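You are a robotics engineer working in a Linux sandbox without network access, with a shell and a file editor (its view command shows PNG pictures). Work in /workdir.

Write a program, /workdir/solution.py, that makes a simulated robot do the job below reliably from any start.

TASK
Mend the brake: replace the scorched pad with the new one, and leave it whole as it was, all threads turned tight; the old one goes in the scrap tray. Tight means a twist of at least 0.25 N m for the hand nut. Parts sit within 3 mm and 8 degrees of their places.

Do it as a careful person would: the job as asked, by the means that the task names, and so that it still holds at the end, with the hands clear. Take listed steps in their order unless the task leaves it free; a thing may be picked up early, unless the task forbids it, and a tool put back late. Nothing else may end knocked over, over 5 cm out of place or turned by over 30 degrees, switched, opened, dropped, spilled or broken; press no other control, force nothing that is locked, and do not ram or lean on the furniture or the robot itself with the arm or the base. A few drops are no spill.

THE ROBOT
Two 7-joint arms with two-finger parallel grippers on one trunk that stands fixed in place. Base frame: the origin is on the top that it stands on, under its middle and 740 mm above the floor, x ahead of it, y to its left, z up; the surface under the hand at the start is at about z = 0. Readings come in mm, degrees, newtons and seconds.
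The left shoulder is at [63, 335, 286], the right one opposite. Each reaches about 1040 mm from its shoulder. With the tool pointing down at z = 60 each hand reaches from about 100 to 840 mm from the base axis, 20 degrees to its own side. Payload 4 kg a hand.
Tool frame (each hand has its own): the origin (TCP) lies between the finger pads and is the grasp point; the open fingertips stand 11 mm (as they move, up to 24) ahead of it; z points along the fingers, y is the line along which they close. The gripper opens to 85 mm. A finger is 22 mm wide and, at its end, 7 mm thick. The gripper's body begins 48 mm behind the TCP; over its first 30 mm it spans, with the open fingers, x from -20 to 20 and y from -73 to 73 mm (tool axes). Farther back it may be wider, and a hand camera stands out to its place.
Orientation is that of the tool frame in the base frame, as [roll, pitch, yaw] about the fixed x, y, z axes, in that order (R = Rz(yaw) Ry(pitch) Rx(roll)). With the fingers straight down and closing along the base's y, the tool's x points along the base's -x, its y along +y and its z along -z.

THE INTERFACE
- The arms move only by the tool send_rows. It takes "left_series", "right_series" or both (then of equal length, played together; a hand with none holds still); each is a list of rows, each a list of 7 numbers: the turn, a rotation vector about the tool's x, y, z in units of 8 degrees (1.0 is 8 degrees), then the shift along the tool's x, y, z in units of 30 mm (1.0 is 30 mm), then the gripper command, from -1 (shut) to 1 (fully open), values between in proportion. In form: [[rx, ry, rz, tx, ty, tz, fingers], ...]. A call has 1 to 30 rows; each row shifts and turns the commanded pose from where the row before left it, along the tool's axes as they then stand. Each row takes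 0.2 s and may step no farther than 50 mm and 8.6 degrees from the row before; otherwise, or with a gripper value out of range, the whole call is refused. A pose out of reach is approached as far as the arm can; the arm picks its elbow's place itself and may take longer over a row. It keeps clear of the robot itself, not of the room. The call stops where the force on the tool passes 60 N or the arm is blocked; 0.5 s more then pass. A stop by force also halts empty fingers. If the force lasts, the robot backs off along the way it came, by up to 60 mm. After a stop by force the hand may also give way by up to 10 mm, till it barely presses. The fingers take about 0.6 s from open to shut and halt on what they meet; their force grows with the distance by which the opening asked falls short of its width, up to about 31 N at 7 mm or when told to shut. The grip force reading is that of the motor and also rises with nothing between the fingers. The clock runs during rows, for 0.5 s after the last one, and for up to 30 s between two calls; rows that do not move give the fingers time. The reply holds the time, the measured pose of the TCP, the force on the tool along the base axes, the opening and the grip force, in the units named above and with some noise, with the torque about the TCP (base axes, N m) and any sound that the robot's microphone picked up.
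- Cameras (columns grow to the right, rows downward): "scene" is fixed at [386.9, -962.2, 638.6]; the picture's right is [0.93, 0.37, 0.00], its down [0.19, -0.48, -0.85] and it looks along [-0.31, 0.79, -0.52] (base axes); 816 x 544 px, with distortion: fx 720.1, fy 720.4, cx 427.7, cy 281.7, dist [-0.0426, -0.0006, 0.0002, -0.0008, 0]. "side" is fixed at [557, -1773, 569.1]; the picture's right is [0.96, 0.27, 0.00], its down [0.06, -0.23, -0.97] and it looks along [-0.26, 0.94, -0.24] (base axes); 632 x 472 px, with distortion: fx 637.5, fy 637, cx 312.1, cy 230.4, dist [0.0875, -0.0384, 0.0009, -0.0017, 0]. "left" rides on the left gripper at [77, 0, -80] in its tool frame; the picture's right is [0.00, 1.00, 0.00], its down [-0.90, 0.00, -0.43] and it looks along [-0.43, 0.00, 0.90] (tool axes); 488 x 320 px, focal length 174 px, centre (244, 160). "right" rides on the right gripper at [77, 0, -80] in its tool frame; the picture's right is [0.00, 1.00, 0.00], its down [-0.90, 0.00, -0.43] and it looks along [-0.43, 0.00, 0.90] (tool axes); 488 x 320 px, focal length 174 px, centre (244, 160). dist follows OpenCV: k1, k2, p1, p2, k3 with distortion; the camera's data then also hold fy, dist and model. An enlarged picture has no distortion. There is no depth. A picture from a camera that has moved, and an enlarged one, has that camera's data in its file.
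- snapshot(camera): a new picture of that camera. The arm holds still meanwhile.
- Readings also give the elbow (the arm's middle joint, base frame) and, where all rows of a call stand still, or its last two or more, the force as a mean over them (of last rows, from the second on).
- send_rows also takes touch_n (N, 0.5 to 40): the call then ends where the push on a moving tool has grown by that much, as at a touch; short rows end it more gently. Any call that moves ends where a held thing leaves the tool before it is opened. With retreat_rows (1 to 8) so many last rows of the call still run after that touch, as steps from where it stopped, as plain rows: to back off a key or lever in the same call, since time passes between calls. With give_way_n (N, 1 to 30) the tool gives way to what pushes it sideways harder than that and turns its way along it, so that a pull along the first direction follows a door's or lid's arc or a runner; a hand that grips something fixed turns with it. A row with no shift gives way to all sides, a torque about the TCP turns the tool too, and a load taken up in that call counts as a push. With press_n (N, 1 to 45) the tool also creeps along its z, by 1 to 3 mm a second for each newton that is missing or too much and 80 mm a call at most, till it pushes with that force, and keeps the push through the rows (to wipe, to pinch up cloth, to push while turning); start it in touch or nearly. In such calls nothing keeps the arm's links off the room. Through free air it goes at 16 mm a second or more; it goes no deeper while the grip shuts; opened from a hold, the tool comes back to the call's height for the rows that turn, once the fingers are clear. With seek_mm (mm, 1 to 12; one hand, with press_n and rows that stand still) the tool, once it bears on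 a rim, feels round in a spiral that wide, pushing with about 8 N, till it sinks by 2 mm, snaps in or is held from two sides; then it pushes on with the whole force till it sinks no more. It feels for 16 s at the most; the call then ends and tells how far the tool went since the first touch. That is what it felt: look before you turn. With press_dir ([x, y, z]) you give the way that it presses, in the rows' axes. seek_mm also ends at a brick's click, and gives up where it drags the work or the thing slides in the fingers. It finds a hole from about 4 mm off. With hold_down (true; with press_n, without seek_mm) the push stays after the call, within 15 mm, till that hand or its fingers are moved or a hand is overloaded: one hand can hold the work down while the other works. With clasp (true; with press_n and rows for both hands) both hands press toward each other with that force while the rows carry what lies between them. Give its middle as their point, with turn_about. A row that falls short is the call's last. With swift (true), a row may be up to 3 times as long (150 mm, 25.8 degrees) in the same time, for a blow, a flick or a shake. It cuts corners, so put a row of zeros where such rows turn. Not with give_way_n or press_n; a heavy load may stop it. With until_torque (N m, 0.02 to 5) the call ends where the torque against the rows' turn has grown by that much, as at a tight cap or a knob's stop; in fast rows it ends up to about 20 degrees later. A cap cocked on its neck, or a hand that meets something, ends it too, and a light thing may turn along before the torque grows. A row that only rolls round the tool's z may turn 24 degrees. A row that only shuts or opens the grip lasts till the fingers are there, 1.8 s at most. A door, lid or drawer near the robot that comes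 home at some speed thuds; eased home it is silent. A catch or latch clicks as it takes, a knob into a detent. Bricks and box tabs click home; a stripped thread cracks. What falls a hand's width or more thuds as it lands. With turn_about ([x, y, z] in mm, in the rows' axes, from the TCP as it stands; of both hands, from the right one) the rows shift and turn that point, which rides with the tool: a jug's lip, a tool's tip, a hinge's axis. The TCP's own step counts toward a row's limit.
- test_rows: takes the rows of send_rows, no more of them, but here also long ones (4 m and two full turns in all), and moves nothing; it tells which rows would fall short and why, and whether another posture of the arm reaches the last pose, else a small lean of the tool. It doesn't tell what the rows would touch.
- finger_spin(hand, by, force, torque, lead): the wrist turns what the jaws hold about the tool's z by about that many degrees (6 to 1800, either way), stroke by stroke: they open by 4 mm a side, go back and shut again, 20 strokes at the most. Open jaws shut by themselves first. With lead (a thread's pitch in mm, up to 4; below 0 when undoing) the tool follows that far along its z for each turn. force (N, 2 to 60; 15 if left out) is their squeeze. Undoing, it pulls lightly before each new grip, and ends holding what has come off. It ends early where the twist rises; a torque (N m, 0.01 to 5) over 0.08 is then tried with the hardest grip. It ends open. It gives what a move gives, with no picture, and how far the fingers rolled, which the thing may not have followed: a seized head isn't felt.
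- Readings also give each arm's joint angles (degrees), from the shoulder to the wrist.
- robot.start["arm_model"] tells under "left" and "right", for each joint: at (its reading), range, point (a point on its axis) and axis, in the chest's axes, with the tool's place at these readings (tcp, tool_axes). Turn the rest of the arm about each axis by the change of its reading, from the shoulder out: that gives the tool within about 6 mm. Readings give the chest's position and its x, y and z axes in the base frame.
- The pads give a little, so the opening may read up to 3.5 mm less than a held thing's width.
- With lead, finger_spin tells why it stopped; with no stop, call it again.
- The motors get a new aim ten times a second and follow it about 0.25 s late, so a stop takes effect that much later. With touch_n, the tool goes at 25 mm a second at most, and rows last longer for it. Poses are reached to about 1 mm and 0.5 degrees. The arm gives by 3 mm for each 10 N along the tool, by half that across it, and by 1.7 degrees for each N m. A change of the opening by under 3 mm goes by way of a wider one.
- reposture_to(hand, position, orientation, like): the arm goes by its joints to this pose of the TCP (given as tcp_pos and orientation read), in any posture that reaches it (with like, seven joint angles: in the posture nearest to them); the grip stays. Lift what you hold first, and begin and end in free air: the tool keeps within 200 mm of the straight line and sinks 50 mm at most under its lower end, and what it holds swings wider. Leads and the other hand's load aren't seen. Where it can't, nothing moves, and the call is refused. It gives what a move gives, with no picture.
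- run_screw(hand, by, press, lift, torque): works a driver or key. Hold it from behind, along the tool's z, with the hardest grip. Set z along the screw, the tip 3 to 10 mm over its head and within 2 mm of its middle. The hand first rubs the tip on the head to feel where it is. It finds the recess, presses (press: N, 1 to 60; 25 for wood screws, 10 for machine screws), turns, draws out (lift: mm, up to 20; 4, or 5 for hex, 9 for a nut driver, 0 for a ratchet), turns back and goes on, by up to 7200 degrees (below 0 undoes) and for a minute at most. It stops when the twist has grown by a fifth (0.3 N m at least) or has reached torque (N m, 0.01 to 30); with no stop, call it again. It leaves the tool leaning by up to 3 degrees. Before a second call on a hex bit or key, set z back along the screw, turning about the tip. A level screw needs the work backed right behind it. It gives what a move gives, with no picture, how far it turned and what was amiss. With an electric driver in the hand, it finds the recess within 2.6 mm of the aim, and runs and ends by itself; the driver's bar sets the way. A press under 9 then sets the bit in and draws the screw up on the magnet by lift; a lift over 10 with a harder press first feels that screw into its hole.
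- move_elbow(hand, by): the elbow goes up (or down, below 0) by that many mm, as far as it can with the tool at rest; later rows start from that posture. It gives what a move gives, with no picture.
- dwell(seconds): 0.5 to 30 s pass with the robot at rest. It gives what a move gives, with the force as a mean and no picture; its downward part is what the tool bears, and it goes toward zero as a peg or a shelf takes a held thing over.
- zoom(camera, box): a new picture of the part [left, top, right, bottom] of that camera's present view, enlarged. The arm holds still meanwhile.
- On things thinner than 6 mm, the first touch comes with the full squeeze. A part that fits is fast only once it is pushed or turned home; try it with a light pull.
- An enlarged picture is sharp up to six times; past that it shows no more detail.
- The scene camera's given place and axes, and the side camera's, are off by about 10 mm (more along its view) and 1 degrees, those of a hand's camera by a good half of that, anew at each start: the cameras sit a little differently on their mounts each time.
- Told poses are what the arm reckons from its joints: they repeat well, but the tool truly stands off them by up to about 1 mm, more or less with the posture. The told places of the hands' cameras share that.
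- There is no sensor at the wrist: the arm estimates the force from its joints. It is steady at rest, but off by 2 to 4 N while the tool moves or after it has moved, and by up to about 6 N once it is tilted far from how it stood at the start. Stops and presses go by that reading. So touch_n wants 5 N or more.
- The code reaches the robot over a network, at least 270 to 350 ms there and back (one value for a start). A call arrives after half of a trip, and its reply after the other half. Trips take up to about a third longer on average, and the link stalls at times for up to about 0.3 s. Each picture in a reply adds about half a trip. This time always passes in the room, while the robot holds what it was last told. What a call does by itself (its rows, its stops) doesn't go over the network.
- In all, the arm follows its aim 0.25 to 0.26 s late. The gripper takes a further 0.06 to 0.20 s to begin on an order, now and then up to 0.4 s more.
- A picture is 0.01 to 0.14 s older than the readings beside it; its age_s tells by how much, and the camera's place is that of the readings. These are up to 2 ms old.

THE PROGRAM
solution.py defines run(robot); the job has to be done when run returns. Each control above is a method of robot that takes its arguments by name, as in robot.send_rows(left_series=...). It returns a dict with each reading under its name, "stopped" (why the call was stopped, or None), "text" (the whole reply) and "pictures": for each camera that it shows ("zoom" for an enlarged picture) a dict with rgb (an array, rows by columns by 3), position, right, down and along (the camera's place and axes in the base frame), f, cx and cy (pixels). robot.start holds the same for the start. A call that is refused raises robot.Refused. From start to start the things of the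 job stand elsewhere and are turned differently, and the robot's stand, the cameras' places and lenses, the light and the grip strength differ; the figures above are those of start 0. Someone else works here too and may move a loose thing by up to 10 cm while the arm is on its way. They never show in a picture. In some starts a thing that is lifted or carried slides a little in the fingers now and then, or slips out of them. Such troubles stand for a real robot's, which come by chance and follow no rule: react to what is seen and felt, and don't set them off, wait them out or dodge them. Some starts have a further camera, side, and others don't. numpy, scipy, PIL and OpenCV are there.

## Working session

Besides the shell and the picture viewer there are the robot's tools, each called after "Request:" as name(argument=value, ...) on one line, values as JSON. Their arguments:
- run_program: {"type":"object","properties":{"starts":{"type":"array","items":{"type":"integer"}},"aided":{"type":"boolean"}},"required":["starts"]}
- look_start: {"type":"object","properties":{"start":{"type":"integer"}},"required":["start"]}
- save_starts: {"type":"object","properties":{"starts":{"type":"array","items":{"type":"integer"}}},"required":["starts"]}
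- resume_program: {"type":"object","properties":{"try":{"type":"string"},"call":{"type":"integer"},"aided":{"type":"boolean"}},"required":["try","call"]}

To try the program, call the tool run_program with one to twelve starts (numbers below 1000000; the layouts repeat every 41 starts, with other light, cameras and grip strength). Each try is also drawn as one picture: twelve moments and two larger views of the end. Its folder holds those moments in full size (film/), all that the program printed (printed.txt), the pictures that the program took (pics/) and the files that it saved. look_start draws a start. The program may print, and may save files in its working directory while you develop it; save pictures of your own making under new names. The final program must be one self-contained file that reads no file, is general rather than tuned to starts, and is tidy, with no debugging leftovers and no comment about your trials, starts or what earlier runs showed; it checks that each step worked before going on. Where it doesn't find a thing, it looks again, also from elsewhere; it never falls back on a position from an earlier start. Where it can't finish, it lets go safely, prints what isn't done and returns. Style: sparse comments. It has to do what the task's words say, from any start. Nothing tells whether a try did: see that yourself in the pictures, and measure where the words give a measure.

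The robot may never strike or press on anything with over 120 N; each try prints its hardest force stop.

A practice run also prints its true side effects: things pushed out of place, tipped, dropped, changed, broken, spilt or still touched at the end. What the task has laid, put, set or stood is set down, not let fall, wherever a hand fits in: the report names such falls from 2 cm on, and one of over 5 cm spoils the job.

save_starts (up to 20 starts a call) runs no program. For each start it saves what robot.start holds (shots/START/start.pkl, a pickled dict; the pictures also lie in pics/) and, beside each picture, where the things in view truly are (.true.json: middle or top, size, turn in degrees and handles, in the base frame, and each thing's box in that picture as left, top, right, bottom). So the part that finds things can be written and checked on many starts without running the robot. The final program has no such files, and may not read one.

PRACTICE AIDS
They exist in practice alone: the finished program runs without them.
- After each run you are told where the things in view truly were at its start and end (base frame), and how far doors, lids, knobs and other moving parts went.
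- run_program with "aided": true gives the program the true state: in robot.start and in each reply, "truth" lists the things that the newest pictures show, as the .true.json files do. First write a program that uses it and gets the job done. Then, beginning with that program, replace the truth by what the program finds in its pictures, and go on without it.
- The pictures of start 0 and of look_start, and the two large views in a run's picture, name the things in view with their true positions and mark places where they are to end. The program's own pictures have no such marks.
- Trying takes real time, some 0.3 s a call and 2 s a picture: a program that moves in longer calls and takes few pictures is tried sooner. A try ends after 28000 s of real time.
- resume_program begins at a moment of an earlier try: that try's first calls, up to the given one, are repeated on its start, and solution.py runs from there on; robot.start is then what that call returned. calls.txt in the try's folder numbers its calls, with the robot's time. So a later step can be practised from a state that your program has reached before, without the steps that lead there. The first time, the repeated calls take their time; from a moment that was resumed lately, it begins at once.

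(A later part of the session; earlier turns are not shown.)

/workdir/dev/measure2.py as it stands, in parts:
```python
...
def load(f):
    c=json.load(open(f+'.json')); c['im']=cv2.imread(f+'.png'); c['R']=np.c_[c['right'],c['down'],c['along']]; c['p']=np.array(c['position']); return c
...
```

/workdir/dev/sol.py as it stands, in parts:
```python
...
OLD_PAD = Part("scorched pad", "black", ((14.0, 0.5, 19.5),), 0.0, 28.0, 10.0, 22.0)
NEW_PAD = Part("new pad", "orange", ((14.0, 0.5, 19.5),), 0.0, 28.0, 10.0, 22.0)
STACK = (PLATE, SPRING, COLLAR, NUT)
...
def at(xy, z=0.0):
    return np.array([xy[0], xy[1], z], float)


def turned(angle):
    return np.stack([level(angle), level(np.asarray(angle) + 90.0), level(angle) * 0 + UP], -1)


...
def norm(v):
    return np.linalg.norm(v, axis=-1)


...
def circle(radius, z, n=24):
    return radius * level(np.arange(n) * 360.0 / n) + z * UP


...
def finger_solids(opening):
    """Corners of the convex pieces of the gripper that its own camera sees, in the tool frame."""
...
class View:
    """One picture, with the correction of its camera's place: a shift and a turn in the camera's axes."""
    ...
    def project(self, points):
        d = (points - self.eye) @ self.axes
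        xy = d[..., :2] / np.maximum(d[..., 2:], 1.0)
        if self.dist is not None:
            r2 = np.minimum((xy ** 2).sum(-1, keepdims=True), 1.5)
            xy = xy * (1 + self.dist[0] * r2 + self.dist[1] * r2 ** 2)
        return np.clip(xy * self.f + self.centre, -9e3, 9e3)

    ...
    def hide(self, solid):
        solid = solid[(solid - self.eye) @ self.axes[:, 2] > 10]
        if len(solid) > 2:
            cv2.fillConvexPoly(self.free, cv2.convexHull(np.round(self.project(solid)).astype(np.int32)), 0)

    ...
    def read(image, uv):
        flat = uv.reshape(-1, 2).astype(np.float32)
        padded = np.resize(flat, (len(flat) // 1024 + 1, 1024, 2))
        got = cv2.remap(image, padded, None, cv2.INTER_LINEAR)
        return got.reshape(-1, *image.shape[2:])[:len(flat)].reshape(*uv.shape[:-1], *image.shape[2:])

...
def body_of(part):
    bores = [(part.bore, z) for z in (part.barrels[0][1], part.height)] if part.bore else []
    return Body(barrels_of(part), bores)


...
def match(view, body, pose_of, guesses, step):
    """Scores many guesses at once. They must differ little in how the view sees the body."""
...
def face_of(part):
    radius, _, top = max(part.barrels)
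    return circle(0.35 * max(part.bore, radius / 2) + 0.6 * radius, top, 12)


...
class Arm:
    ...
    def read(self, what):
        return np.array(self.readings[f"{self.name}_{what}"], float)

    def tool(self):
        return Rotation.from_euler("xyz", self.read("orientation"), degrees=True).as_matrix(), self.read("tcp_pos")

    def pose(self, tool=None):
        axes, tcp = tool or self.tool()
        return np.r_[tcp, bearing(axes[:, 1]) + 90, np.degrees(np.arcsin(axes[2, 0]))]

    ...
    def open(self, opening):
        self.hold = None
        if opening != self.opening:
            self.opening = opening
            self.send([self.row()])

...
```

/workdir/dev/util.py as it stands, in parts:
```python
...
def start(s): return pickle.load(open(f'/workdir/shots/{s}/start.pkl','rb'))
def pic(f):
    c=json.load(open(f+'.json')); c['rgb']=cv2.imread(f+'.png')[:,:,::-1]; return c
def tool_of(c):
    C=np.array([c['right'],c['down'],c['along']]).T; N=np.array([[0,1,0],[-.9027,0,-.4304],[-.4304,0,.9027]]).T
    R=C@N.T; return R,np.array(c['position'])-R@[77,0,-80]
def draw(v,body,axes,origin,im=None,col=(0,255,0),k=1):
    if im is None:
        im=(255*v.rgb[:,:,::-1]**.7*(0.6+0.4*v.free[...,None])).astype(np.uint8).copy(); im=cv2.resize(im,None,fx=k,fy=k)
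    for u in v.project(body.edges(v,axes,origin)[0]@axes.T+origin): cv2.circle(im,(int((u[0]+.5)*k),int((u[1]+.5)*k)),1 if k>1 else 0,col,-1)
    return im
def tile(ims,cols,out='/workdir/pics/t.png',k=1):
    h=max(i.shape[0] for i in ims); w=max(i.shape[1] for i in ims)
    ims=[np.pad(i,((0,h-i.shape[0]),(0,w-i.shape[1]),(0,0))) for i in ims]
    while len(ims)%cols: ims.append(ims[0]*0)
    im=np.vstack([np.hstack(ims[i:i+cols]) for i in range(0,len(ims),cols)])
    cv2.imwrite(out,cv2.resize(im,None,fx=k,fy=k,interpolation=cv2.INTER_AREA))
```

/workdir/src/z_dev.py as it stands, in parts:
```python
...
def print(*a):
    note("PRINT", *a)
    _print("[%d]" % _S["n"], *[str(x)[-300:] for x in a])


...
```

```bash
cd /workdir; cat > dev/L <<'E'
#!/bin/bash
# L run from to
awk -v a=$2 -v b=$3 '{n=substr($1,2)+0} n>=a && n<=b' /workdir/runs/$1/log.txt | sed -e 's/the commanded pose.*//; s/ q3 [-0-9.]*//; s/the force on the tool changed.*/touch/; s/  */ /g; s/ Tz [-0-9.]*//' | cut -c1-${4:-170}
E
chmod +x dev/L; grep -H "MOVED\|DROP" runs/013_*/log.txt | sed 's/runs.013_//; s/.log.txt//' | cut -c1-170; python - <<'E'
import pickle,glob,numpy as np,sys
sys.path.insert(0,'dev')
from util import *
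for f in sorted(glob.glob('runs/01[23]_*/rec.pkl')):
    prev=None
    for r in pickle.load(open(f,'rb')):
        t=r['truth']
        if not t: continue
        R,p=View(r['pic'],r['shift'],r['mount']).tool
        c=R.T@(np.array(t['centre'])-p)
        if r['tag']!='gripped' and prev is not None and prev[0]==r['part']:
            d=c-prev[1]
            if norm(d)>2.2 or (t['tilt']>2 and r['tag']!='before tray'): print(f[5:-8],r['n'],r['part'],r['tag'],'slide',d,'tilt',t['tilt'],'w',prev[2],r['w'])
        if r['tag']=='gripped': prev=(r['part'],c,r['w'])
E
```

```text
start11:[85 196] MOVED hand nut [128.0, -97.0, 9.0] [78.0, -121.0, 9.0] -16.00 -15.00 last seen 84
start12:[151 295] MOVED pressure plate [210.0, 330.0, 11.0] [220.0, 387.0, 11.0] -104.00 -108.00 last seen 150
start5:[93 218] DROP brake spring from [ 213.3 -281.2  118.8] truth ([212.0, -283.0, 73.0], [63.0, 83.0], 0, -41.0)
012_start10 77 thrust collar before set down slide [-0.6 -0.8  2.4] tilt 0 w 38.4 38.1
013_start0 69 hand nut before set down slide [-0.9 -0.5  4.3] tilt 0 w 40.9 40.9
013_start0 74 hand nut before set down slide [-0.9  0.3  3.6] tilt 0 w 40.9 40.9
013_start0 79 hand nut before set down slide [-1.  -0.3  3.9] tilt 0 w 40.9 40.9
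013_start0 84 hand nut before set down slide [-1.3  0.1  3.6] tilt 0 w 40.9 40.9
013_start11 110 pressure plate before set down slide [-0.1  0.8  2.8] tilt 0 w 38.0 37.6
013_start11 115 pressure plate before set down slide [1.3 0.5 2.7] tilt 13 w 38.0 37.6
013_start11 120 pressure plate before set down slide [1.5 0.4 2.7] tilt 13 w 38.0 37.6
013_start11 125 pressure plate before set down slide [1.3 0.5 2.6] tilt 13 w 38.0 37.6
013_start17 142 scorched pad before tray slide [0.5 0.7 2.2] tilt 0 w 27.6 27.6
013_start17 158 new pad before pocket slide [0.5 0.4 3.8] tilt 0 w 27.6 27.2
013_start8 139 new pad before set down slide [-0.6 -0.6  3.7] tilt 1 w 27.5 27.2
013_start8 183 pressure plate before shaft slide [0.1 0.8 0.1] tilt 10 w 37.6 37.3
013_start8 190 pressure plate before shaft slide [-0.4  0.9 -0.5] tilt 10 w 37.6 37.3
013_start8 197 pressure plate before shaft slide [-0.9  0.4 -0.1] tilt 3 w 37.6 36.0
```

```bash
cd /workdir && dev/L 013_start0 64 73; echo; dev/L 013_start11 104 114; echo; dev/L 013_start5 88 96; echo; dev/L 013_start8 166 202
```

```text
[64 172] rec gripped hand nut w 40.9 under [ 105.5 -175.5 110.1] truth ([106.0, -174.0, 117.0], [108.0, 127.0], 0)
[65 173] send l 1 [105.6, -175.4, 144.8] [179.8 0.1 65.3] F [1.0, -1.1, -2.0] w 40.90 
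[66 175] move l 0 {'by': 300} [105.8, -175.7, 144.6] [179.9 0.1 65.3] F [-0.4, -0.7, -0.8] w 40.90 ['left hand out of reach, approached as far as the arm can: row 1']
[68 181] send l 21 [-14.3, -105.9, 65.3] [-179.9 -0.2 -74.7] F [0.8, -0.1, 0.2] w 40.90 
[69 181] rec before set down hand nut w 40.9 under [ -14.2 -106. 40.1] truth ([-13.0, -107.0, 43.0], [34.0, 52.0], 0)
[70 184] send l 12 {'touch_n': 7} [-14.6, -105.7, 31.6] [-179.9 -0.1 -74.7] F [1.0, -0.5, 1.1] w 40.90 ["stopped in row 11 (left hand): touch
[71 185] send l 1 [-13.9, -105.5, 63.4] [-179.9 -0.2 -74.7] F [0.4, -0.5, -1.5] w 40.90 
[71 185] PRINT something is in the way of the hand nut (attempt 1 of 4)
[73 187] send l 1 [-14.0, -105.5, 62.9] [-179.9 -0.1 -74.7] F [0.4, -0.4, -0.7] w 40.90 

[104 220] send l 7 {'touch_n': 8.0} [177.2, -246.3, 71.7] [-179.9 0. -30. ] F [-0.5, -0.9, 2.5] w 52.10 
[105 221] send l 1 [177.1, -246.9, 72.4] [180. -0.1 -30. ] F [-0.4, -1.0, 1.9] w 38.00 
[106 221] rec gripped pressure plate w 38.0 under [ 176.8 -246.8 42. ] truth ([177.0, -247.0, 53.0], [42.0, 63.0], 0)
[107 224] send l 6 [177.4, -246.2, 149.8] [180. 0. -30.] F [0.6, -0.4, -2.8] w 38.00 
[109 227] send l 9 [17.7, -146.5, 67.7] [180. -0.1 -45. ] F [0.4, -1.8, -2.8] w 37.60 
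[110 227] rec before set down pressure plate w 37.6 under [ 17.5 -146.3 37.3] truth ([17.0, -147.0, 46.0], [35.0, 56.0], 0)
[111 230] send l 12 {'touch_n': 7} [17.6, -146.0, 48.5] [180. -0.1 -45. ] F [0.1, 0.1, -2.7] w 37.60 ["stopped in row 7 (left hand): touch
[112 231] send l 1 [17.7, -146.6, 69.0] [-179.9 -0.1 -45. ] F [-0.7, -0.8, -2.7] w 37.60 
[112 231] PRINT something is in the way of the pressure plate (attempt 1 of 4)
[114 232] send l 1 [17.8, -146.5, 69.3] [180. -0.1 -45. ] F [-0.6, -0.6, -2.7] w 37.60 

[88 213] send l 1 [212.3, -281.7, 89.9] [-179.9 0. -14.8] F [-0.7, -1.3, -1.2] w 34.00 
[89 213] rec gripped brake spring w 34.0 under [ 213. -281.8 63. ] truth ([212.0, -282.0, 73.0], [63.0, 83.0], 0)
[90 215] send l 4 [212.6, -281.1, 145.7] [-179.8 0. -14.8] F [0.1, 0.2, 0.0] w 0.00 
[91 218] dwel r 0 {'seconds': 1.5} [-180.5, -745.8, 305.0] [179.9 0. 101.8] F [0.5, -0.3, 1.7] w 85.10 
[93 218] DROP brake spring from [ 213.3 -281.2 118.8] truth ([212.0, -283.0, 73.0], [63.0, 83.0], 0, -41.0)
[94 220] send l 1 [212.8, -281.1, 145.8] [-179.9 0. -14.8] F [0.8, 0.0, -0.1] w 0.00 ['stopped in row 1 (left hand): the held thing left the tool; 
[94 220] PRINT the brake spring slipped out of the fingers (attempt 1 of 4)
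[96 223] send l 10 [333.9, -220.6, 300.6] [179.7 0.1 30.2] F [0.9, 0.0, 0.8] w 0.00 

[167 317] send r 2 [189.6, 227.5, 67.9] [179.8 0. 104.8] F [0.5, -0.3, 0.5] w 54.40 
[168 317] standing pressure plate [189.6 227.3 0. ] 0.53 0.98 1.00
[169 319] send r 1 [188.9, 226.8, 56.4] [179.8 0. 104.8] F [0.5, -0.8, -0.2] w 54.40 
[170 321] send r 7 {'touch_n': 8.0} [189.4, 227.7, 30.1] [179.8 0. 104.8] F [0.2, -0.7, 1.0] w 54.40 
[171 322] send r 1 [189.5, 227.5, 31.1] [179.8 0. 104.8] F [1.1, -0.7, 1.8] w 37.60 
[172 322] rec gripped pressure plate w 37.6 under [189.7 227.3 0. ] truth ([188.0, 229.0, 11.0], [0.0, 21.0], 0)
[173 324] send r 3 [188.8, 226.8, 68.8] [179.8 0. 104.8] F [1.2, -0.2, -5.9] w 37.60 
[175 328] send r 9 [147.5, 50.6, 151.8] [179.6 -0.2 150.1] F [0.7, 1.0, -5.5] w 37.60 
[176 328] rec before shaft pressure plate w 37.6 under [147.7 50.7 120.7] truth ([146.0, 51.0, 131.0], [120.0, 141.0], 0)
[177 331] send r 21 {'touch_n': 10} [150.4, 50.4, 111.7] [179.8 0.3 149.7] F [1.5, -1.6, -3.9] w 37.60 ["stopped in row 12 (right hand): touch
[177 331] ring touch [150.8 50.3 80.6]
[178 340] send r 3 {'press_n': 8, 'seek_mm': 7} [150.9, 50.5, 111.2] [-179.3 -0.5 150.4] F [1.4, 0.8, -5.1] w 37.30 ['the right tool went since the first touch: [0.6, 0.1
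[179 341] send r 12 {'touch_n': 10} [150.8, 50.3, 111.3] [-179.8 -0.5 150.4] F [1.5, -0.7, -5.3] w 37.30 ["stopped in row 3 (right hand): touch
[179 341] ring seek [150.7 50.2 80.2]
[180 343] send r 3 [150.5, 50.7, 149.9] [-179.8 -0.5 150.4] F [0.1, 0.8, -5.9] w 37.30 
[180 343] PRINT the pressure plate does not go down the shaft (attempt 1 of 4)
[182 344] send r 1 [147.9, 50.5, 149.7] [-179.7 -0.4 150.3] F [0.9, -0.7, -4.1] w 37.30 
[183 344] rec before shaft pressure plate w 37.3 under [147.8 50.3 118.6] truth ([146.0, 52.0, 130.0], [106.0, 154.0], 10)
[184 348] send r 21 {'touch_n': 10} [149.8, 50.2, 112.5] [179.6 0.2 150.1] F [2.9, -1.8, -3.6] w 37.30 ["stopped in row 12 (right hand): touch
[184 348] ring touch [150.2 50.2 81.4]
[185 357] send r 3 {'press_n': 8, 'seek_mm': 7} [150.3, 50.5, 111.2] [-179.8 -0.9 150.8] F [1.3, 0.5, -3.9] w 37.30 ['the right tool went since the first touch: [0.1, 0.0
[186 358] send r 12 {'touch_n': 10} [150.2, 50.3, 111.4] [-179.7 -0.9 150.8] F [-0.7, -0.2, -4.8] w 37.30 ["stopped in row 3 (right hand): touch
[186 358] ring seek [149.9 50.3 80.3]
[187 360] send r 3 [150.7, 50.2, 149.8] [-179.8 -0.9 150.8] F [-0.4, -0.2, -5.9] w 37.30 
[187 360] PRINT the pressure plate does not go down the shaft (attempt 2 of 4)
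[189 361] send r 1 [148.5, 50.3, 149.5] [-179.7 -0.9 150.9] F [1.3, -1.2, -4.1] w 37.30 
[190 361] rec before shaft pressure plate w 37.3 under [148.2 50.3 118.4] truth ([147.0, 51.0, 130.0], [105.0, 155.0], 10)
[191 365] send r 21 {'touch_n': 10} [149.9, 50.7, 111.5] [-179.8 -0.6 150.7] F [2.2, -1.9, -1.8] w 37.30 ["stopped in row 12 (right hand): touch
[191 365] ring touch [149.8 50.6 80.4]
[192 373] send r 3 {'press_n': 8, 'seek_mm': 7} [150.8, 50.1, 110.3] [-179.6 -1.3 152.4] F [3.0, -1.6, -4.7] w 36.00 ['the right tool went since the first touch: [0.8, -0
[193 374] send r 11 {'touch_n': 10} [150.8, 49.9, 104.5] [180. -1.1 151.8] F [3.2, -1.8, -4.5] w 36.00 ["stopped in row 4 (right hand): touch
[193 374] ring seek [150.5 50.1 73.4]
[194 376] send r 4 [150.6, 49.6, 150.1] [180. -1.2 151.8] F [1.2, -0.8, -5.3] w 36.00 
[194 376] PRINT the pressure plate does not go down the shaft (attempt 3 of 4)
[196 378] send r 1 [148.1, 51.1, 150.1] [180. -1.2 151.8] F [0.3, -2.0, -4.8] w 36.00 
[197 378] rec before shaft pressure plate w 36.0 under [147.7 51.3 119. ] truth ([147.0, 51.0, 130.0], [116.0, 144.0], 3)
[198 381] send r 21 {'touch_n': 10} [149.0, 50.9, 117.6] [179.9 -0.8 151.7] F [2.4, -1.2, -3.7] w 36.00 ["stopped in row 11 (right hand): touch
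[198 381] ring touch [148.9 51. 86.5]
[199 388] send r 3 {'press_n': 8, 'seek_mm': 7} [152.4, 49.2, 72.1] [-179.8 -5.6 151.6] F [1.6, -0.1, -4.0] w 36.00 ['the right tool went since the first touch: [3.2, -1.
[200 389] send r 2 {'touch_n': 10} [151.9, 49.6, 72.7] [-180. -2.6 150.7] F [1.3, -1.0, -1.9] w 36.00 ["stopped in row 2 (right hand): touch
[200 389] ring seek [150.9 50.2 41.6]
[201 391] send r 1 [152.0, 49.6, 71.7] [179.9 -3.1 150.7] F [0.3, -0.1, 0.8] w 52.70 
[202 392] send r 2 [150.9, 49.0, 149.9] [179.8 -3.2 150.7] F [-0.1, 0.3, 0.8] w 52.70 
```

```bash
cd /workdir && for d in runs/012_start{2,4,7,10} runs/013_start*; do f=$d/log.txt; [ -f $f ] || f=$d/printed.txt; echo "== $d"; grep -h "\] mount\|\] centre\|\] brake \|\] open brake" $f | head -5 | cut -c1-190 | sed 's/  */ /g'; done 2>&1 | head -120
```

```text
== runs/012_start2
[2 3] mount left [-4.4 4.8 3.4 0.3 -0.1 -0.1] [-3.7 4.4 3.4 -0.1 -0.5 -0. ] 0.81
[4 6] mount right [ 7.1 5.9 -7.1 -1.4 0. 0.5] [ 5.8 8.7 -7.2 0.4 0.6 0.2] 0.81
[22 33] brake [150. 54.] [151.5 52.1 0.1] 0.93
[29 53] centre [151.5 52.1 -89.9] [150.2 50.5 93. ] [151. 50.4 -89.9] 0.84
[113 256] open brake [150.8 51.3 30. ] 0.84
== runs/012_start4
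[2 2] mount left [-4.9 1.6 8.3 -0.3 -0.1 0.4] [-3.5 1.3 8.5 -0.6 -0.7 0.7] 0.90
[4 6] mount right [-1. 1.8 -6.3 -0. 0.2 -0.1] [-0.9 2. -6.3 0.1 0.1 -0.1] 0.90
[22 35] brake [ 210. -282.] [ 213.6 -285.6 44.1] 0.88
[29 54] centre [ 213.6 -285.6 -45.9] [ 212.8 -282. 93. ] [ 213.6 -281.7 -45.8] 0.76
[112 260] open brake [ 213.3 -281.8 14.2] 0.77
== runs/012_start7
[2 2] mount left [ 0. 7.5 15.8 -0.1 0.2 0.4] [ 0. 7.4 16. -0.3 0.1 0.4] 0.89
[4 4] mount right [ 3.8 5.2 -12.3 0.6 0.4 -0.2] [ 4.2 6.1 -12.4 1.1 0.3 -0.1] 0.83
[23 37] brake [210. 282.] [211.2 283.2 44.9] 0.93
[30 54] centre [211.2 283.2 224.9] [210.5 283.9 93. ] [210.7 283.5 225.2] 0.85
[116 261] open brake [210.9 283.6 45. ] 0.83
== runs/012_start10
[2 4] mount left [ 1. 2.5 -7.7 -0.6 0.1 0.3] [ 1. 3.2 -7.6 -0.1 0. 0.3] 0.84
[4 7] mount right [ 2.5 -2.5 -2.5 -0.3 -0. -0.3] [ 2.5 -1.8 -2.6 0.1 -0.1 -0.4] 0.84
[22 33] brake [ 150. -150.] [ 150. -149.7 0. ] 0.94
[29 53] centre [ 150. -149.7 -90. ] [ 150. -149.9 93. ] [ 149.6 -150.3 -90. ] 0.86
[112 250] open brake [ 149.9 -150.2 30. ] 0.83
== runs/013_start0
[2 3] mount left [ 1.2 1.3 15.7 -0.1 0.2 0. ] [ 1.5 1.1 15.7 -0.3 0.1 0.1] 0.84
[4 6] mount right [-2.3 3.4 2.2 0.1 1.2 0. ] [-2.1 3.5 2.3 0.1 1. 0.1] 0.86
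[22 31] brake [ 102. -180.] [ 104.6 -176.9 44.5] 0.93
[29 49] centre [ 104.6 -176.9 -45.5] [ 105.9 -176.1 93. ] [ 106.2 -176. -45.3] 0.83
== runs/013_start1
[2 2] mount left [-3.9 3.1 6.4 -0.2 -0.2 -0.2] [-3.6 2.7 6.5 -0.5 -0.3 -0.1] 0.86
[4 5] mount right [ 1.7 4.5 -6.5 0.8 0.1 -0.5] [ 0.8 4.5 -6.5 0.8 0.4 -0.6] 0.84
[22 30] brake [ 210. -282.] [ 210.3 -283.4 44.8] 0.94
[29 48] centre [ 210.3 -283.4 -45.2] [ 212.5 -282.1 93. ] [ 212.7 -282.1 -45.4] 0.86
[110 246] open brake [ 212. -282.2 14.6] 0.83
== runs/013_start11
[2 3] mount left [-4.5 5.9 -4. -0. -0.4 0.4] [-4.6 5.9 -3.8 -0.1 -0.4 0.4] 0.85
[4 6] mount right [-3.2 -2.4 2.5 0.1 -0.2 0.1] [-3.7 -2.4 2.7 0.1 0. -0. ] 0.82
[22 30] brake [ 174. -246.] [ 177. -245.6 44.7] 0.94
[29 48] centre [ 177. -245.6 -45.3] [ 177.1 -246.4 93. ] [ 177.4 -246.1 -45.4] 0.83
== runs/013_start12
[2 2] mount left [ 0.1 0.1 5. -0.4 -1.4 0.8] [-1.7 0.7 5. -0.1 -0.6 0.3] 0.84
[4 5] mount right [-6.9 1.5 5.3 0.4 0. -0.5] [-6.4 1.6 5.2 0.4 -0.2 -0.4] 0.83
[22 30] brake [144. 150.] [148.6 149.2 0.3] 0.93
[29 49] centre [148.6 149.2 -89.7] [148.1 149.2 93. ] [148.2 149. -89.7] 0.85
[116 245] open brake [149.1 149.3 30.2] 0.85
== runs/013_start13
[2 2] mount left [ 1. 2.8 -11.3 -0.1 -0.1 0.8] [ 0.4 3.4 -11.3 0.2 0.2 0.7] 0.83
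[4 5] mount right [ -6.7 5.3 -11. 0.7 -0.1 -0.3] [ -6.6 5.4 -11. 0.7 -0.2 -0.2] 0.84
[22 32] brake [ 210. -282.] [ 214.5 -284.1 44.7] 0.94
[63 73] mount left [ 0.4 3.4 -11.3 0.2 0.2 0.7] [ 0.9 3.7 -11.2 0.4 -0. 0.7] 0.84
[65 78] mount right [ -6.6 5.4 -11. 0.7 -0.2 -0.2] [ -7. 5. -10.9 0.4 0. -0.3] 0.88
== runs/013_start17
[2 2] mount left [ 1.2 0.2 2.7 1. -0.2 -0.2] [ 2. 0.5 2.7 1.2 -0.5 -0. ] 0.82
[4 5] mount right [ -3.4 -3.7 -11.6 0.3 0.5 -0. ] [ -3.8 -3.4 -11.5 0.3 0.7 -0. ] 0.83
[22 30] brake [ 96. -204.] [ 96.7 -200. -0.3] 0.91
[29 48] centre [ 96.7 -200. 89.7] [ 100.1 -200.4 93. ] [ 101.1 -201.1 89.8] 0.75
[130 287] open brake [ 101.6 -200.9 29.8] 0.77
== runs/013_start19
[2 2] mount left [-2.3 1.1 -6. -0. 0.4 -0.7] [-1.3 1.4 -6. 0.1 0. -0.4] 0.83
[4 5] mount right [ 2.5 2.4 6.7 -0. -0.1 0.4] [2.2 2.5 6.7 0.1 0. 0.3] 0.83
[22 28] brake [150. -48.] [150.3 -49.8 0.2] 0.92
[29 47] centre [150.3 -49.8 -89.8] [150.7 -49.7 93. ] [150.3 -49.8 -90. ] 0.82
[112 239] open brake [150. -50. 30.] 0.83
== runs/013_start21
[2 2] mount left [ 3.4 6.4 -7.2 -0.3 -0. 0.2] [ 3.4 6.4 -7.1 -0.3 -0. 0.2] 0.86
[4 5] mount right [-2.6 0.2 4.6 0.1 0. -0.8] [-2.3 0.8 4.6 0.3 -0.1 -0.7] 0.82
[22 31] brake [ 66. -144.] [ 70. -141.5 44.9] 0.92
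[30 53] centre [ 70. -141.5 -45.1] [ 71.1 -141.5 93. ] [ 71. -141.6 -45.2] 0.87
[113 253] open brake [ 70.9 -141. 14.9] 0.87
== runs/013_start28
[2 2] mount left [-8.3 0.6 -6.7 1.1 -1. -0.1] [-8.4 -0.1 -6.4 0.6 -0.9 -0.1] 0.88
[4 4] mount right [ 0.5 3.6 3.8 -0.8 1.1 -0.5] [ 1.3 3.7 3.9 -0.7 0.7 -0.4] 0.82
[22 32] brake [210. 282.] [212.5 283. 44.9] 0.93
[29 49] centre [ 212.5 283. -135.1] [212. 283.8 93. ] [ 212. 283.7 -135. ] 0.85
[110 243] open brake [211.9 282.5 44.8] 0.85
== runs/013_start3
[2 3] mount left [-3.2 2.8 -1.9 -0. 0.1 -0.1] [-3.3 3.2 -1.9 0.2 0.2 -0.1] 0.84
[4 5] mount right [ 3.9 -1.6 0.8 0.7 0.1 0.2] [ 3.6 -1.4 0.8 0.8 0.2 0.2] 0.79
[22 30] brake [ 48. -150.] [ 48.1 -149.1 -0.2] 0.93
[29 49] centre [ 48.1 -149.1 89.8] [ 50.2 -149.6 93. ] [ 49.4 -149.6 89.9] 0.84
[110 241] open brake [ 50.6 -149.2 29.8] 0.79
== runs/013_start5
[2 3] mount left [-0.4 1.1 3.9 -0.1 -0.2 0.4] [ 0.1 1.5 3.8 0.1 -0.4 0.5] 0.83
[4 6] mount right [-2.8 1.2 -3.8 0.9 -0.5 0.1] [-2.4 1. -3.7 0.6 -0.7 0.2] 0.83
[22 32] brake [ 210. -282.] [ 213.5 -283.7 44.6] 0.93
[29 49] centre [ 213.5 -283.7 -45.4] [ 213.1 -281.2 93. ] [ 213.5 -281.4 -45.6] 0.85
== runs/013_start8
[2 2] mount left [-0. -4.3 1.2 -0. -0.9 0.1] [-1.2 -3.5 1. 0.5 -0.4 -0.3] 0.86
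[4 4] mount right [ 4.3 -13.6 4.1 -0.5 -0.5 -0.5] [ 5.4 -13.1 4.1 -0.3 -0.9 -0.2] 0.83
[21 27] brake [150. 48.] [149.8 47.9 0.1] 0.93
[28 42] centre [149.8 47.9 -89.9] [148.2 50.9 93. ] [148.3 50.9 -90.1] 0.84
[111 231] open brake [150.5 48.5 30. ] 0.84
```

```bash
cd /workdir && dev/L 013_start13 0 61 150 | grep -v "test:" | head -60; dev/L 013_start28 128 139; ls runs/013_start13/pics/*png | tr '\n' ' ' | sed 's/runs.013_start13.pics.//g'
```

```text
[0 0] STEP find the things
[1 2] send l 6 [249.2, -40.0, 380.0] [-180. 0.3 179.9] F [-1.6, 0.9, -1.0] w 85.10 
[2 2] mount left [ 1. 2.8 -11.3 -0.1 -0.1 0.8] [ 0.4 3.4 -11.3 0.2 0.2 0.7] 0.83
[3 5] send r 5 [250.2, -425.8, 379.9] [180. 0.3 180. ] F [0.2, 0.6, 0.0] w 85.10 
[4 5] mount right [ -6.7 5.3 -11. 0.7 -0.1 -0.3] [ -6.6 5.4 -11. 0.7 -0.2 -0.2] 0.84
[9 12] move r 0 {'by': 300} [249.9, -426.2, 380.0] [179.9 0. 179.9] F [-1.2, 0.0, -0.1] w 85.10 ['right hand out of reach, approached as far as the ar
[11 18] send r 24 [-180.0, -745.6, 305.2] [-179.9 -0.1 99.9] F [-2.1, -1.8, 1.4] w 85.10 
[13 22] send l 12 [209.5, -281.7, 304.9] [-179.8 -0.1 168.6] F [-2.6, 1.0, 0.2] w 85.10 
[16 27] send l 15 [209.9, -282.1, 304.5] [179.8 -0.2 -75.8] F [-1.1, -0.3, 1.1] w 85.10 
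[19 32] send l 16 [209.5, -282.2, 304.6] [179.8 -0.1 39. ] F [-0.9, 0.8, 1.8] w 85.10 
[22 32] brake [ 210. -282.] [ 214.5 -284.1 44.7] 0.94
[22 32] tray [ 462. -444.] [ 463.5 -452.7 135.5] 0.94
[24 42] send l 4 [197.9, -282.1, 300.0] [-179.9 0.2 60.1] F [-0.9, 1.4, 1.0] w 85.10 
[25 42] standing new pad [ 257.8 -525.3 6.5] 0.92 0.98 0.42
[27 44] send l 1 [181.3, -282.0, 300.1] [-180. 0.2 60.1] F [-3.1, 1.1, -1.7] w 85.10 
[28 44] standing new pad [ 259.3 -539.9 0. ] 0.40 0.38 0.67
[30 47] send l 5 [274.7, -163.4, 300.1] [-179.8 0.4 60.1] F [-2.2, -0.4, 0.4] w 85.10 
[35 51] send l 5 [197.2, -276.7, 300.1] [-180. 0. 60.2] F [-0.5, 1.4, -0.1] w 85.10 
[36 51] standing new pad [ 258.1 -524.9 -6.7] 0.92 0.81 0.25
[38 53] send l 1 [180.2, -276.4, 300.1] [-180. 0. 60.2] F [-0.9, -0.4, 1.1] w 85.10 
[39 53] standing new pad [ 259.6 -540.2 0. ] 0.50 0.29 0.58
[41 56] send l 5 [274.2, -163.9, 300.3] [-179.9 0.1 60.2] F [-1.5, -1.3, 0.5] w 85.10 
[46 60] send l 5 [197.8, -270.6, 298.7] [-179.9 -0.1 60.2] F [-1.3, 0.0, 0.8] w 85.10 
[47 60] standing new pad [ 256.3 -510.1 -3.9] 0.78 1.00 0.42
[49 62] send l 2 [221.6, -276.5, 300.4] [-179.9 0.1 60.2] F [-3.3, 1.1, -0.7] w 85.10 
[50 62] standing new pad [ 257. -539.8 0. ] 0.59 0.28 0.25
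[52 65] send l 5 [274.3, -163.9, 300.2] [-179.9 0.1 60.2] F [-1.8, 0.2, 1.5] w 85.10 
[57 69] send l 5 [197.8, -270.1, 299.1] [-179.9 -0.1 60.2] F [-0.2, 1.3, 1.3] w 85.10 
[58 69] standing new pad [ 256.7 -509.8 -11.2] 0.67 1.00 0.42
[60 71] send l 2 [221.6, -276.3, 300.7] [-179.9 0.1 60.2] F [-1.7, -1.4, 0.0] w 85.10 
[61 71] standing new pad [ 257.1 -539.7 0. ] 0.62 0.30 0.25
[61 71] PRINT the new pad is not to be found (attempt 1 of 4)
[129 270] send r 9 [0.9, 123.5, 72.5] [179.9 -0.1 45. ] F [-0.2, 1.0, 1.1] w 46.30 
[130 270] standing new pad [ 1.3 122.4 0.1] 0.87 0.99 1.00
[131 272] send r 1 [1.3, 122.5, 60.4] [179.9 -0.1 44.9] F [-0.9, 1.4, 1.3] w 46.30 
[132 274] send r 7 {'touch_n': 8.0} [1.3, 122.7, 33.9] [179.9 -0.1 44.9] F [-1.1, -0.3, 1.9] w 46.30 
[133 276] send r 1 [1.2, 122.9, 34.4] [179.9 -0.1 44.9] F [-0.3, -1.1, 2.0] w 27.60 
[134 276] rec gripped new pad w 27.6 under [ 1. 122.7 -0. ] truth ([2.0, 124.0, 10.0], [0.0, 20.0], 0)
[135 278] send r 3 [1.7, 122.4, 72.3] [179.9 -0.1 44.9] F [-0.2, 0.7, 1.0] w 27.60 
[136 278] test: right hand would fall short: row 15, 16, 17, 18, 19 (row 15: the arm would meet the robot's body; short by 18.0 mm and 2.0 degrees; another posture of the
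[137 278] test: right hand would fall short: row 14, 15, 16, 17 (row 14: the arm would meet the robot's body; short by 16.0 mm and 1.0 degrees; another posture of the arm
[138 278] test: right hand would fall short: row 10, 11, 12 (row 10: the arm would meet the robot's body; short by 34.0 mm and 6.0 degrees; another posture of the arm rea
[138 278] PRINT the right arm finds no way there (attempt 1 of 4)
[139 278] test: right hand would fall short: row 15, 16, 17, 18, 19 (row 15: the arm would meet the robot's body; short by 18.0 mm and 2.0 degrees; another posture of the
000_left.png 000_right.png 000_scene.png 000_side.png 002_zoom.png 005_zoom.png 006_left.png 007_right.png 008_scene.png 009_side.png 017_left.png 021_left.png 024_left.png 026_scene.png 027_side.png 031_zoom.png 034_zoom.png 038_left.png 039_scene.png 040_side.png 043_zoom.png 047_zoom.png 050_left.png 051_scene.png 052_side.png 055_zoom.png 059_zoom.png 062_left.png 063_scene.png 064_side.png 067_zoom.png 071_zoom.png 073_zoom.png 076_zoom.png 077_left.png 078_right.png 079_scene.png 080_side.png 083_zoom.png 085_zoom.png 086_left.png 087_right.png 088_scene.png 089_side.png 092_zoom.png 094_zoom.png 095_left.png 096_right.png 097_scene.png 098_side.png 
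```

```bash
cd /workdir && grep "^\[13[678]" runs/013_start28/log.txt | cut -c1-260; dev/L 013_start28 108 129; grep -h "test:" runs/013_*/log.txt runs/012_*/printed.txt | sed 's/.*(row [0-9]*: //; s/;.*//' | sort | uniq -c; grep -c "test:" runs/013_*/log.txt; grep -h "out of reach" runs/013_*/log.txt | grep -v "move " | cut -c1-250
```

```text
[136 278]    test: right hand would fall short: row 15, 16, 17, 18, 19 (row 15: the arm would meet the robot's body; short by 18.0 mm and 2.0 degrees; another posture of the arm reaches the
[137 278]    test: right hand would fall short: row 14, 15, 16, 17 (row 14: the arm would meet the robot's body; short by 16.0 mm and 1.0 degrees; another posture of the arm reaches the las
[138 278]    test: right hand would fall short: row 10, 11, 12 (row 10: the arm would meet the robot's body; short by 34.0 mm and 6.0 degrees; another posture of the arm reaches the last po
[138 278] PRINT the right arm finds no way there (attempt 1 of 4)
[109 243] send r 10 [204.6, 260.3, 164.8] [179.8 0.2 75. ] F [0.1, 0.6, 0.9] w 54.70 
[110 243] open brake [211.9 282.5 44.8] 0.85
[110 243] pads [1. 1. 0. 1. 1. 1.] [1. 1. 1. 1. 1. 1.]
[112 248] send r 17 [169.8, 295.5, 88.3] [-179.9 0.1 -15.3] F [0.2, 0.5, 2.2] w 37.90 
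[113 248] standing scorched pad [168.1 295.2 0. ] 0.57 0.79 1.00
[113 248] old pad [169.5 295.3 22. ] [168.1 295.2 22. ]
[114 250] send r 1 [167.7, 295.2, 76.2] [-179.8 0.1 -15.3] F [-0.4, 0.7, 0.7] w 37.90 
[115 252] send r 6 {'touch_n': 8.0} [168.1, 294.9, 55.3] [-179.9 0.1 -15.3] F [-0.5, 1.1, 0.3] w 37.90 
[116 253] send r 1 [167.9, 294.8, 56.4] [-179.9 0.1 -15.3] F [-0.4, 0.3, 0.9] w 27.60 
[117 253] rec gripped scorched pad w 27.6 under [168. 294.8 22. ] truth ([169.0, 295.0, 32.0], [22.0, 42.0], 0)
[118 255] send r 3 [168.0, 294.6, 88.8] [-179.8 0.1 -15.3] F [-1.2, 0.3, 0.8] w 27.60 
[120 258] send r 5 [111.6, 151.4, 113.5] [-179.9 0.1 -15.3] F [-0.8, 0.5, 0.8] w 27.60 
[121 258] tray [120. 156.] [111.3 152.8 46.5] 0.81
[122 258] rec before tray scorched pad w 27.6 under [111.7 151.4 79.1] truth ([113.0, 151.0, 90.0], [80.0, 100.0], 0)
[123 260] send r 1 [110.8, 152.4, 78.2] [-179.9 0.1 -15.3] F [-0.9, -0.4, 0.2] w 27.60 
[124 264] send r 13 {'touch_n': 7} [111.4, 152.7, 38.1] [-179.9 0.1 -15.3] F [-1.0, 0.4, 2.4] w 27.60 ["stopped in row 13 (right hand): touch
[125 265] send r 1 [111.4, 152.6, 38.0] [-179.9 0.1 -15.3] F [-1.3, 0.3, 1.8] w 40.50 
[126 267] send r 5 [110.7, 153.0, 98.7] [-179.8 0.1 -15.3] F [-1.0, 1.6, 0.7] w 40.50 
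[127 267] standing scorched pad [111.6 153. -0. ] 0.95 0.45 1.00
[127 267] in tray [111.5 152.7 3.7] None
[127 267] STEP fit the new pad
[129 270] send r 9 [0.9, 123.5, 72.5] [179.9 -0.1 45. ] F [-0.2, 1.0, 1.1] w 46.30 
     17 the arm would meet the other arm
     12 the arm would meet the robot's body
runs/013_start0/log.txt:0
runs/013_start1/log.txt:2
runs/013_start11/log.txt:3
runs/013_start12/log.txt:4
runs/013_start13/log.txt:0
runs/013_start17/log.txt:0
runs/013_start19/log.txt:1
runs/013_start21/log.txt:1
runs/013_start28/log.txt:12
runs/013_start3/log.txt:0
runs/013_start5/log.txt:3
runs/013_start8/log.txt:0
[153 295] PRINT the pressure plate is out of reach (attempt 1 of 4)
[153 295] PRINT the pressure plate is out of reach (attempt 2 of 4)
[153 295] PRINT the pressure plate is out of reach (attempt 3 of 4)
[153 295] PRINT the pressure plate is out of reach (attempt 4 of 4)
[153 295] PRINT Not done: put back the pressure plate, and what follows it (the pressure plate is out of reach).
[62 73]    send l 3  [239.8, -276.1, 350.9] [-180.     0.1   60.2] F [-1.3, 0.2, 0.0] Tz -0.17 w 85.10 q3 30.30 ['left hand out of reach, approached as far as the arm can: row 2 (row 2: joint 6 at its end (1 is at the shoulder); short by 4.0 mm and 0
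[64 78]    send r 13  [145.0, -559.5, 362.2] [-180.     0.2   99.9] F [-1.3, -0.1, 0.0] Tz -0.12 w 85.10 q3 153.10 ['right hand out of reach, approached as far as the arm can: row 10 (row 10: the arm would meet the other arm; short by 7.0 mm and 0.0 
[70 87]    send l 1  [239.8, -275.9, 351.3] [-180.     0.1   60.2] F [-0.9, 1.6, 0.3] Tz -0.33 w 85.10 q3 30.20 ['left hand out of reach, approached as far as the arm can: row 1 (row 1: joint 6 at its end (1 is at the shoulder); short by 30.0 mm and 
[72 88]    send r 4  [144.9, -559.7, 362.1] [-180.     0.1   99.9] F [-0.3, 0.5, -0.2] Tz -0.05 w 85.10 q3 153.10 ['right hand out of reach, approached as far as the arm can: row 1 (row 1: the arm would meet the other arm; short by 30.0 mm and 0.0 de
[78 98]    send l 1  [240.9, -274.8, 352.2] [-180.     0.1   60.2] F [-2.0, 0.9, 0.7] Tz -0.20 w 85.10 q3 30.20 ['left hand out of reach, approached as far as the arm can: row 1 (row 1: joint 6 at its end (1 is at the shoulder); short by 29.0 mm and 
[80 99]    send r 4  [144.9, -559.7, 362.1] [-180.     0.1   99.9] F [0.5, 0.6, -0.5] Tz 0.01 w 85.10 q3 153.10 ['right hand out of reach, approached as far as the arm can: row 1 (row 1: the arm would meet the other arm; short by 31.0 mm and 0.0 degr
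```

```bash
cd /workdir/dev && cat > load.py <<'E'
from util import *
import re,os,sol
sol.note=lambda *a:None
def load(run):
    """pictures of a run: list of dict(n,file,arm,w,notes), plus mounts"""
    d='/workdir/runs/'+run; f=d+'/log.txt' if os.path.exists(d+'/log.txt') else d+'/printed.txt'
    lines=[l for l in open(f) if l.startswith('[')]
    calls=[l.split() for l in open(d+'/calls.txt') if l.split() and l.split()[0].isdigit()]
    files=[x[:-4] for x in sorted(glob.glob(d+'/pics/*.png')) if '/000_' not in x]
    ns=[int(c[0]) for c in calls if c[3] in('zoom','snapshot')]
    assert len(ns)==len(files),(len(ns),len(files))
    out=[]; 
    ev=[(int(l[1:].split()[0]),l) for l in lines]
    for n,fn in zip(ns,files):
        W={'l':85.,'r':85.}; P={}; M={}
        for k,l in ev:
            if k>n: break
            m=re.search(r'(send|fing|move) ([lr]) \d+ (\{.*?\})? ?\[([^\]]*)\].* w ([\d.]+)',l)
            if m: W[m[2]]=float(m[5]); P[m[2]]=np.array([float(x) for x in m[4].split(',')])
            m=re.search(r'mount (\w)\w+ \[[^\]]*\] \[([^\]]*)\]',l)
            if m: M[m[1]]=np.array([float(x) for x in m[2].split()])
        c=json.load(open(fn+'.json'))
        fixed='scene' in fn or 'side' in fn
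        a=None if fixed else min(P,key=lambda h:norm(P[h]-tool_of(c)[1]))
        out.append(dict(n=n,file=fn,arm=a,w=W.get(a),mount=M.get(a),notes=[l.split('] ',1)[1].strip() for k,l in ev if k==n]))
    return out
def shift_of(run,a):
    d='/workdir/runs/'+run; s=int(run.split('start')[1]); st=start(s); name={'l':'left','r':'right'}[a]
    return np.array(st[name+'_tcp_pos'])-tool_of(st['pictures'][name])[1]
_sh={}
def view(run,e,mount=None):
    c=pic(e['file'])
    if e['arm'] is None: return View(c)
    if (run,e['arm']) not in _sh: _sh[run,e['arm']]=shift_of(run,e['arm'])
    v=View(c,_sh[run,e['arm']],e['mount'] if mount is None else mount)
    for s in finger_solids(e['w']): v.hide(s@v.tool[0].T+v.tool[1])
    return v
RUNS=sorted(os.path.basename(d) for d in glob.glob('/workdir/runs/01[23]_*'))
PARTS={p.name:p for p in (*STACK,OLD_PAD,NEW_PAD)}
E
python - <<'E'
from load import *
ims=[]
for run in ['013_start8','013_start19','012_start2']:
    seen=set()
    for e in load(run):
        for t in e['notes']:
            m=re.match(r'standing (\D+) \[([^\]]*)\] ([\d.]+)',t)
            if m and m[1] not in seen and e['n']>60 and m[1] not in ('scorched pad','new pad'):
                seen.add(m[1]); x=[float(a) for a in m[2].split()]; v=view(run,e)
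                ims.append(draw(v,body_of(PARTS[m[1]]),turned(x[2]),at(x),k=1))
tile(ims,4,'/tmp/t.png',0.72)
E
```

```text
(no output)
```

View /tmp/t.png

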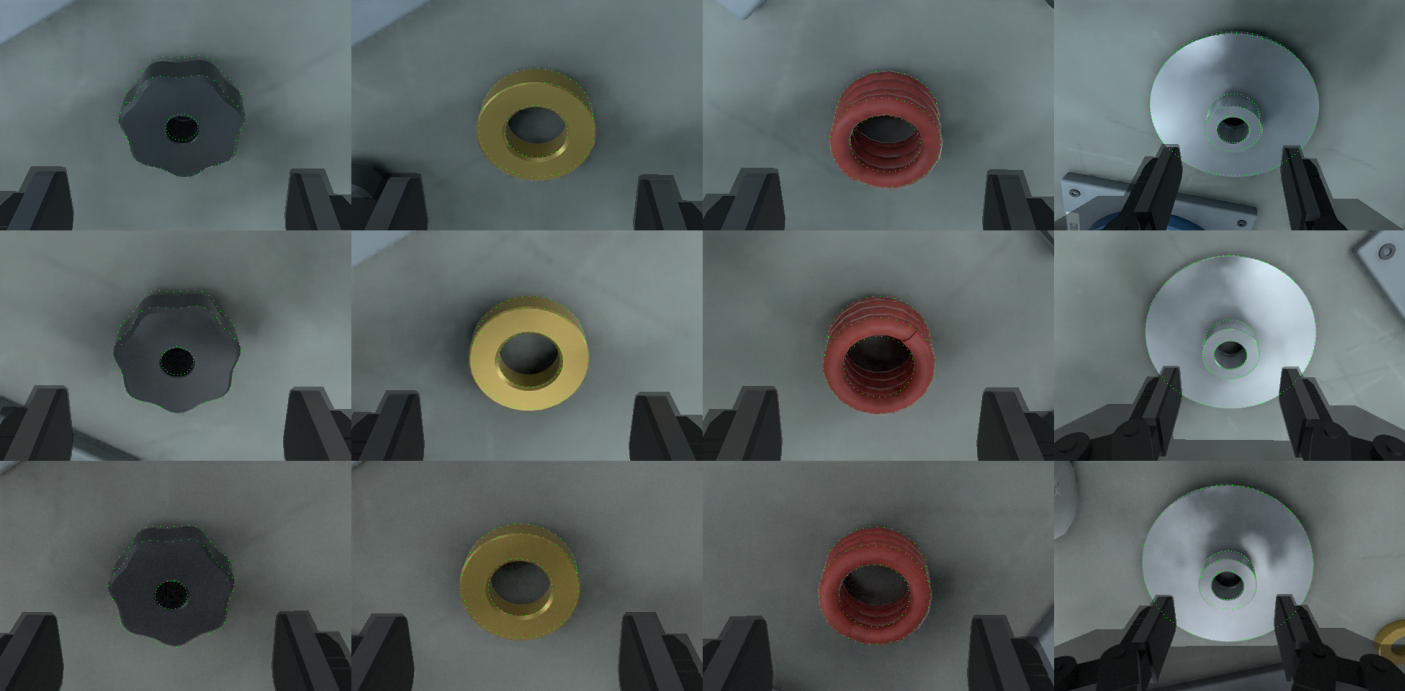

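```bash
cd /workdir/dev && python - <<'E'
from load import *
def grey(v):
    rgb=cv2.GaussianBlur(v.rgb,(0,0),.7); top=rgb.max(2); dull=(top-rgb.min(2)<.3*top)&(top>.15)&(v.free>0); return np.median(rgb[dull],0)
for run in RUNS:
    L=load(run); a=[e for e in L if e['arm']][-1]['arm']
    hands=[e for e in L if e['arm']==a and 'zoom' not in e['file']]
    G=[grey(view(run,e)).mean() for e in hands[:4]]
    b=[t for e in L for t in e['notes'] if t.startswith('brake ')][0]; B=np.array([float(x) for x in re.findall(r'\[([^\]]*)\]',b)[1].split()])
    base=[np.median(View.read(v.rgb,v.project(circle(150,0,40)+at(B))),0) for v in (view(run,e) for e in hands[1:4])]
    g=np.mean(base); out=[]
    for e in L:
        for t in e['notes']:
            m=re.match(r'standing (\D+) \[([^\]]*)\] ([\d.]+)',t)
            if m and m[1] in('scorched pad','hand nut') and float(m[3])>.45:
                x=[float(a) for a in m[2].split()]; v=view(run,e); p=PARTS[m[1]]; near=norm(np.array(x[:2])-B[:2])<60
                z=p.seat if near else 0
                c=View.read(v.rgb,v.project(at(x,z)+face_of(p))).mean()/g
                s='' if near or p is OLD_PAD else '/%.2f'%(np.sort(View.read(v.rgb,v.project(at(x)+circle(34,0,12))).mean(1))[2]/g)
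                out.append('%s%.2f%s'%(m[1][0],c,s))
    print(run,np.round(G,2).tolist(),np.round(np.mean(base,1),2).tolist(),' '.join(out))
E
```

```text
012_start10 [0.5099999904632568, 0.49000000953674316, 0.46000000834465027, 0.49000000953674316] [0.47999998927116394, 0.46000000834465027, 0.5] h0.27 h0.26/0.60 s0.22 s0.30
012_start2 [0.41999998688697815, 0.4099999964237213, 0.4399999976158142, 0.38999998569488525] [0.4000000059604645, 0.41999998688697815, 0.4099999964237213] h0.26 h0.19/0.53 s0.22 s0.25 h0.21/0.57 h0.21
012_start4 [0.4699999988079071, 0.4399999976158142, 0.4099999964237213, 0.41999998688697815] [0.4000000059604645, 0.38999998569488525, 0.4099999964237213] h0.30 h0.38/0.70
012_start7 [0.4099999964237213, 0.4300000071525574, 0.5099999904632568, 0.5] [0.4399999976158142, 0.4699999988079071, 0.47999998927116394] h0.29 h0.23/0.57
013_start0 [0.550000011920929, 0.46000000834465027, 0.4699999988079071, 0.4399999976158142] [0.46000000834465027, 0.44999998807907104, 0.4300000071525574] h0.29
013_start1 [0.5799999833106995, 0.5699999928474426, 0.5899999737739563, 0.5199999809265137] [0.5699999928474426, 0.5600000023841858, 0.5] h0.27 h0.32/0.57 s0.20 s0.30 h0.33/0.56 h0.32
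013_start11 [0.4699999988079071, 0.47999998927116394, 0.4399999976158142, 0.46000000834465027] [0.46000000834465027, 0.4099999964237213, 0.4399999976158142] h0.22 h0.39/0.71
013_start12 [0.5199999809265137, 0.5, 0.4699999988079071, 0.5099999904632568] [0.4699999988079071, 0.4699999988079071, 0.5099999904632568] h0.33 h0.25/0.56 s0.25 s0.31
013_start13 [0.4399999976158142, 0.3799999952316284, 0.3700000047683716, 0.3799999952316284] [0.0, 0.0, 0.0] 
013_start17 [0.44999998807907104, 0.49000000953674316, 0.5400000214576721, 0.47999998927116394] [0.5699999928474426, 0.550000011920929, 0.5199999809265137] h0.25 h0.25/0.56 s0.20 s0.26 h0.25/0.61 h0.23
013_start19 [0.47999998927116394, 0.41999998688697815, 0.4300000071525574, 0.4099999964237213] [0.4000000059604645, 0.4000000059604645, 0.4000000059604645] h0.28 h0.33/0.68 s0.24 s0.25 h0.38/0.69 h0.23
013_start21 [0.4699999988079071, 0.4399999976158142, 0.4300000071525574, 0.4099999964237213] [0.4399999976158142, 0.4099999964237213, 0.4099999964237213] h0.25 h0.32/0.68 s0.20 s0.33 h0.33/0.65 h0.26
013_start28 [0.5600000023841858, 0.5199999809265137, 0.5199999809265137, 0.550000011920929] [0.5299999713897705, 0.5099999904632568, 0.5400000214576721] h0.35 h0.27/0.63 s0.29 s0.33
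013_start3 [0.3799999952316284, 0.41999998688697815, 0.4399999976158142, 0.47999998927116394] [0.4399999976158142, 0.44999998807907104, 0.4300000071525574] h0.37 h0.26/0.63 s0.22 s0.35 h0.28/0.66 h0.37
013_start5 [0.4699999988079071, 0.5099999904632568, 0.49000000953674316, 0.5400000214576721] [0.5199999809265137, 0.47999998927116394, 0.5299999713897705] h0.29 h0.33/0.63
013_start8 [0.4000000059604645, 0.4300000071525574, 0.4099999964237213, 0.3499999940395355] [0.4099999964237213, 0.4099999964237213, 0.36000001430511475] h0.40 h0.29/0.50 s0.56 s0.55 h0.26/0.47 h0.50
```

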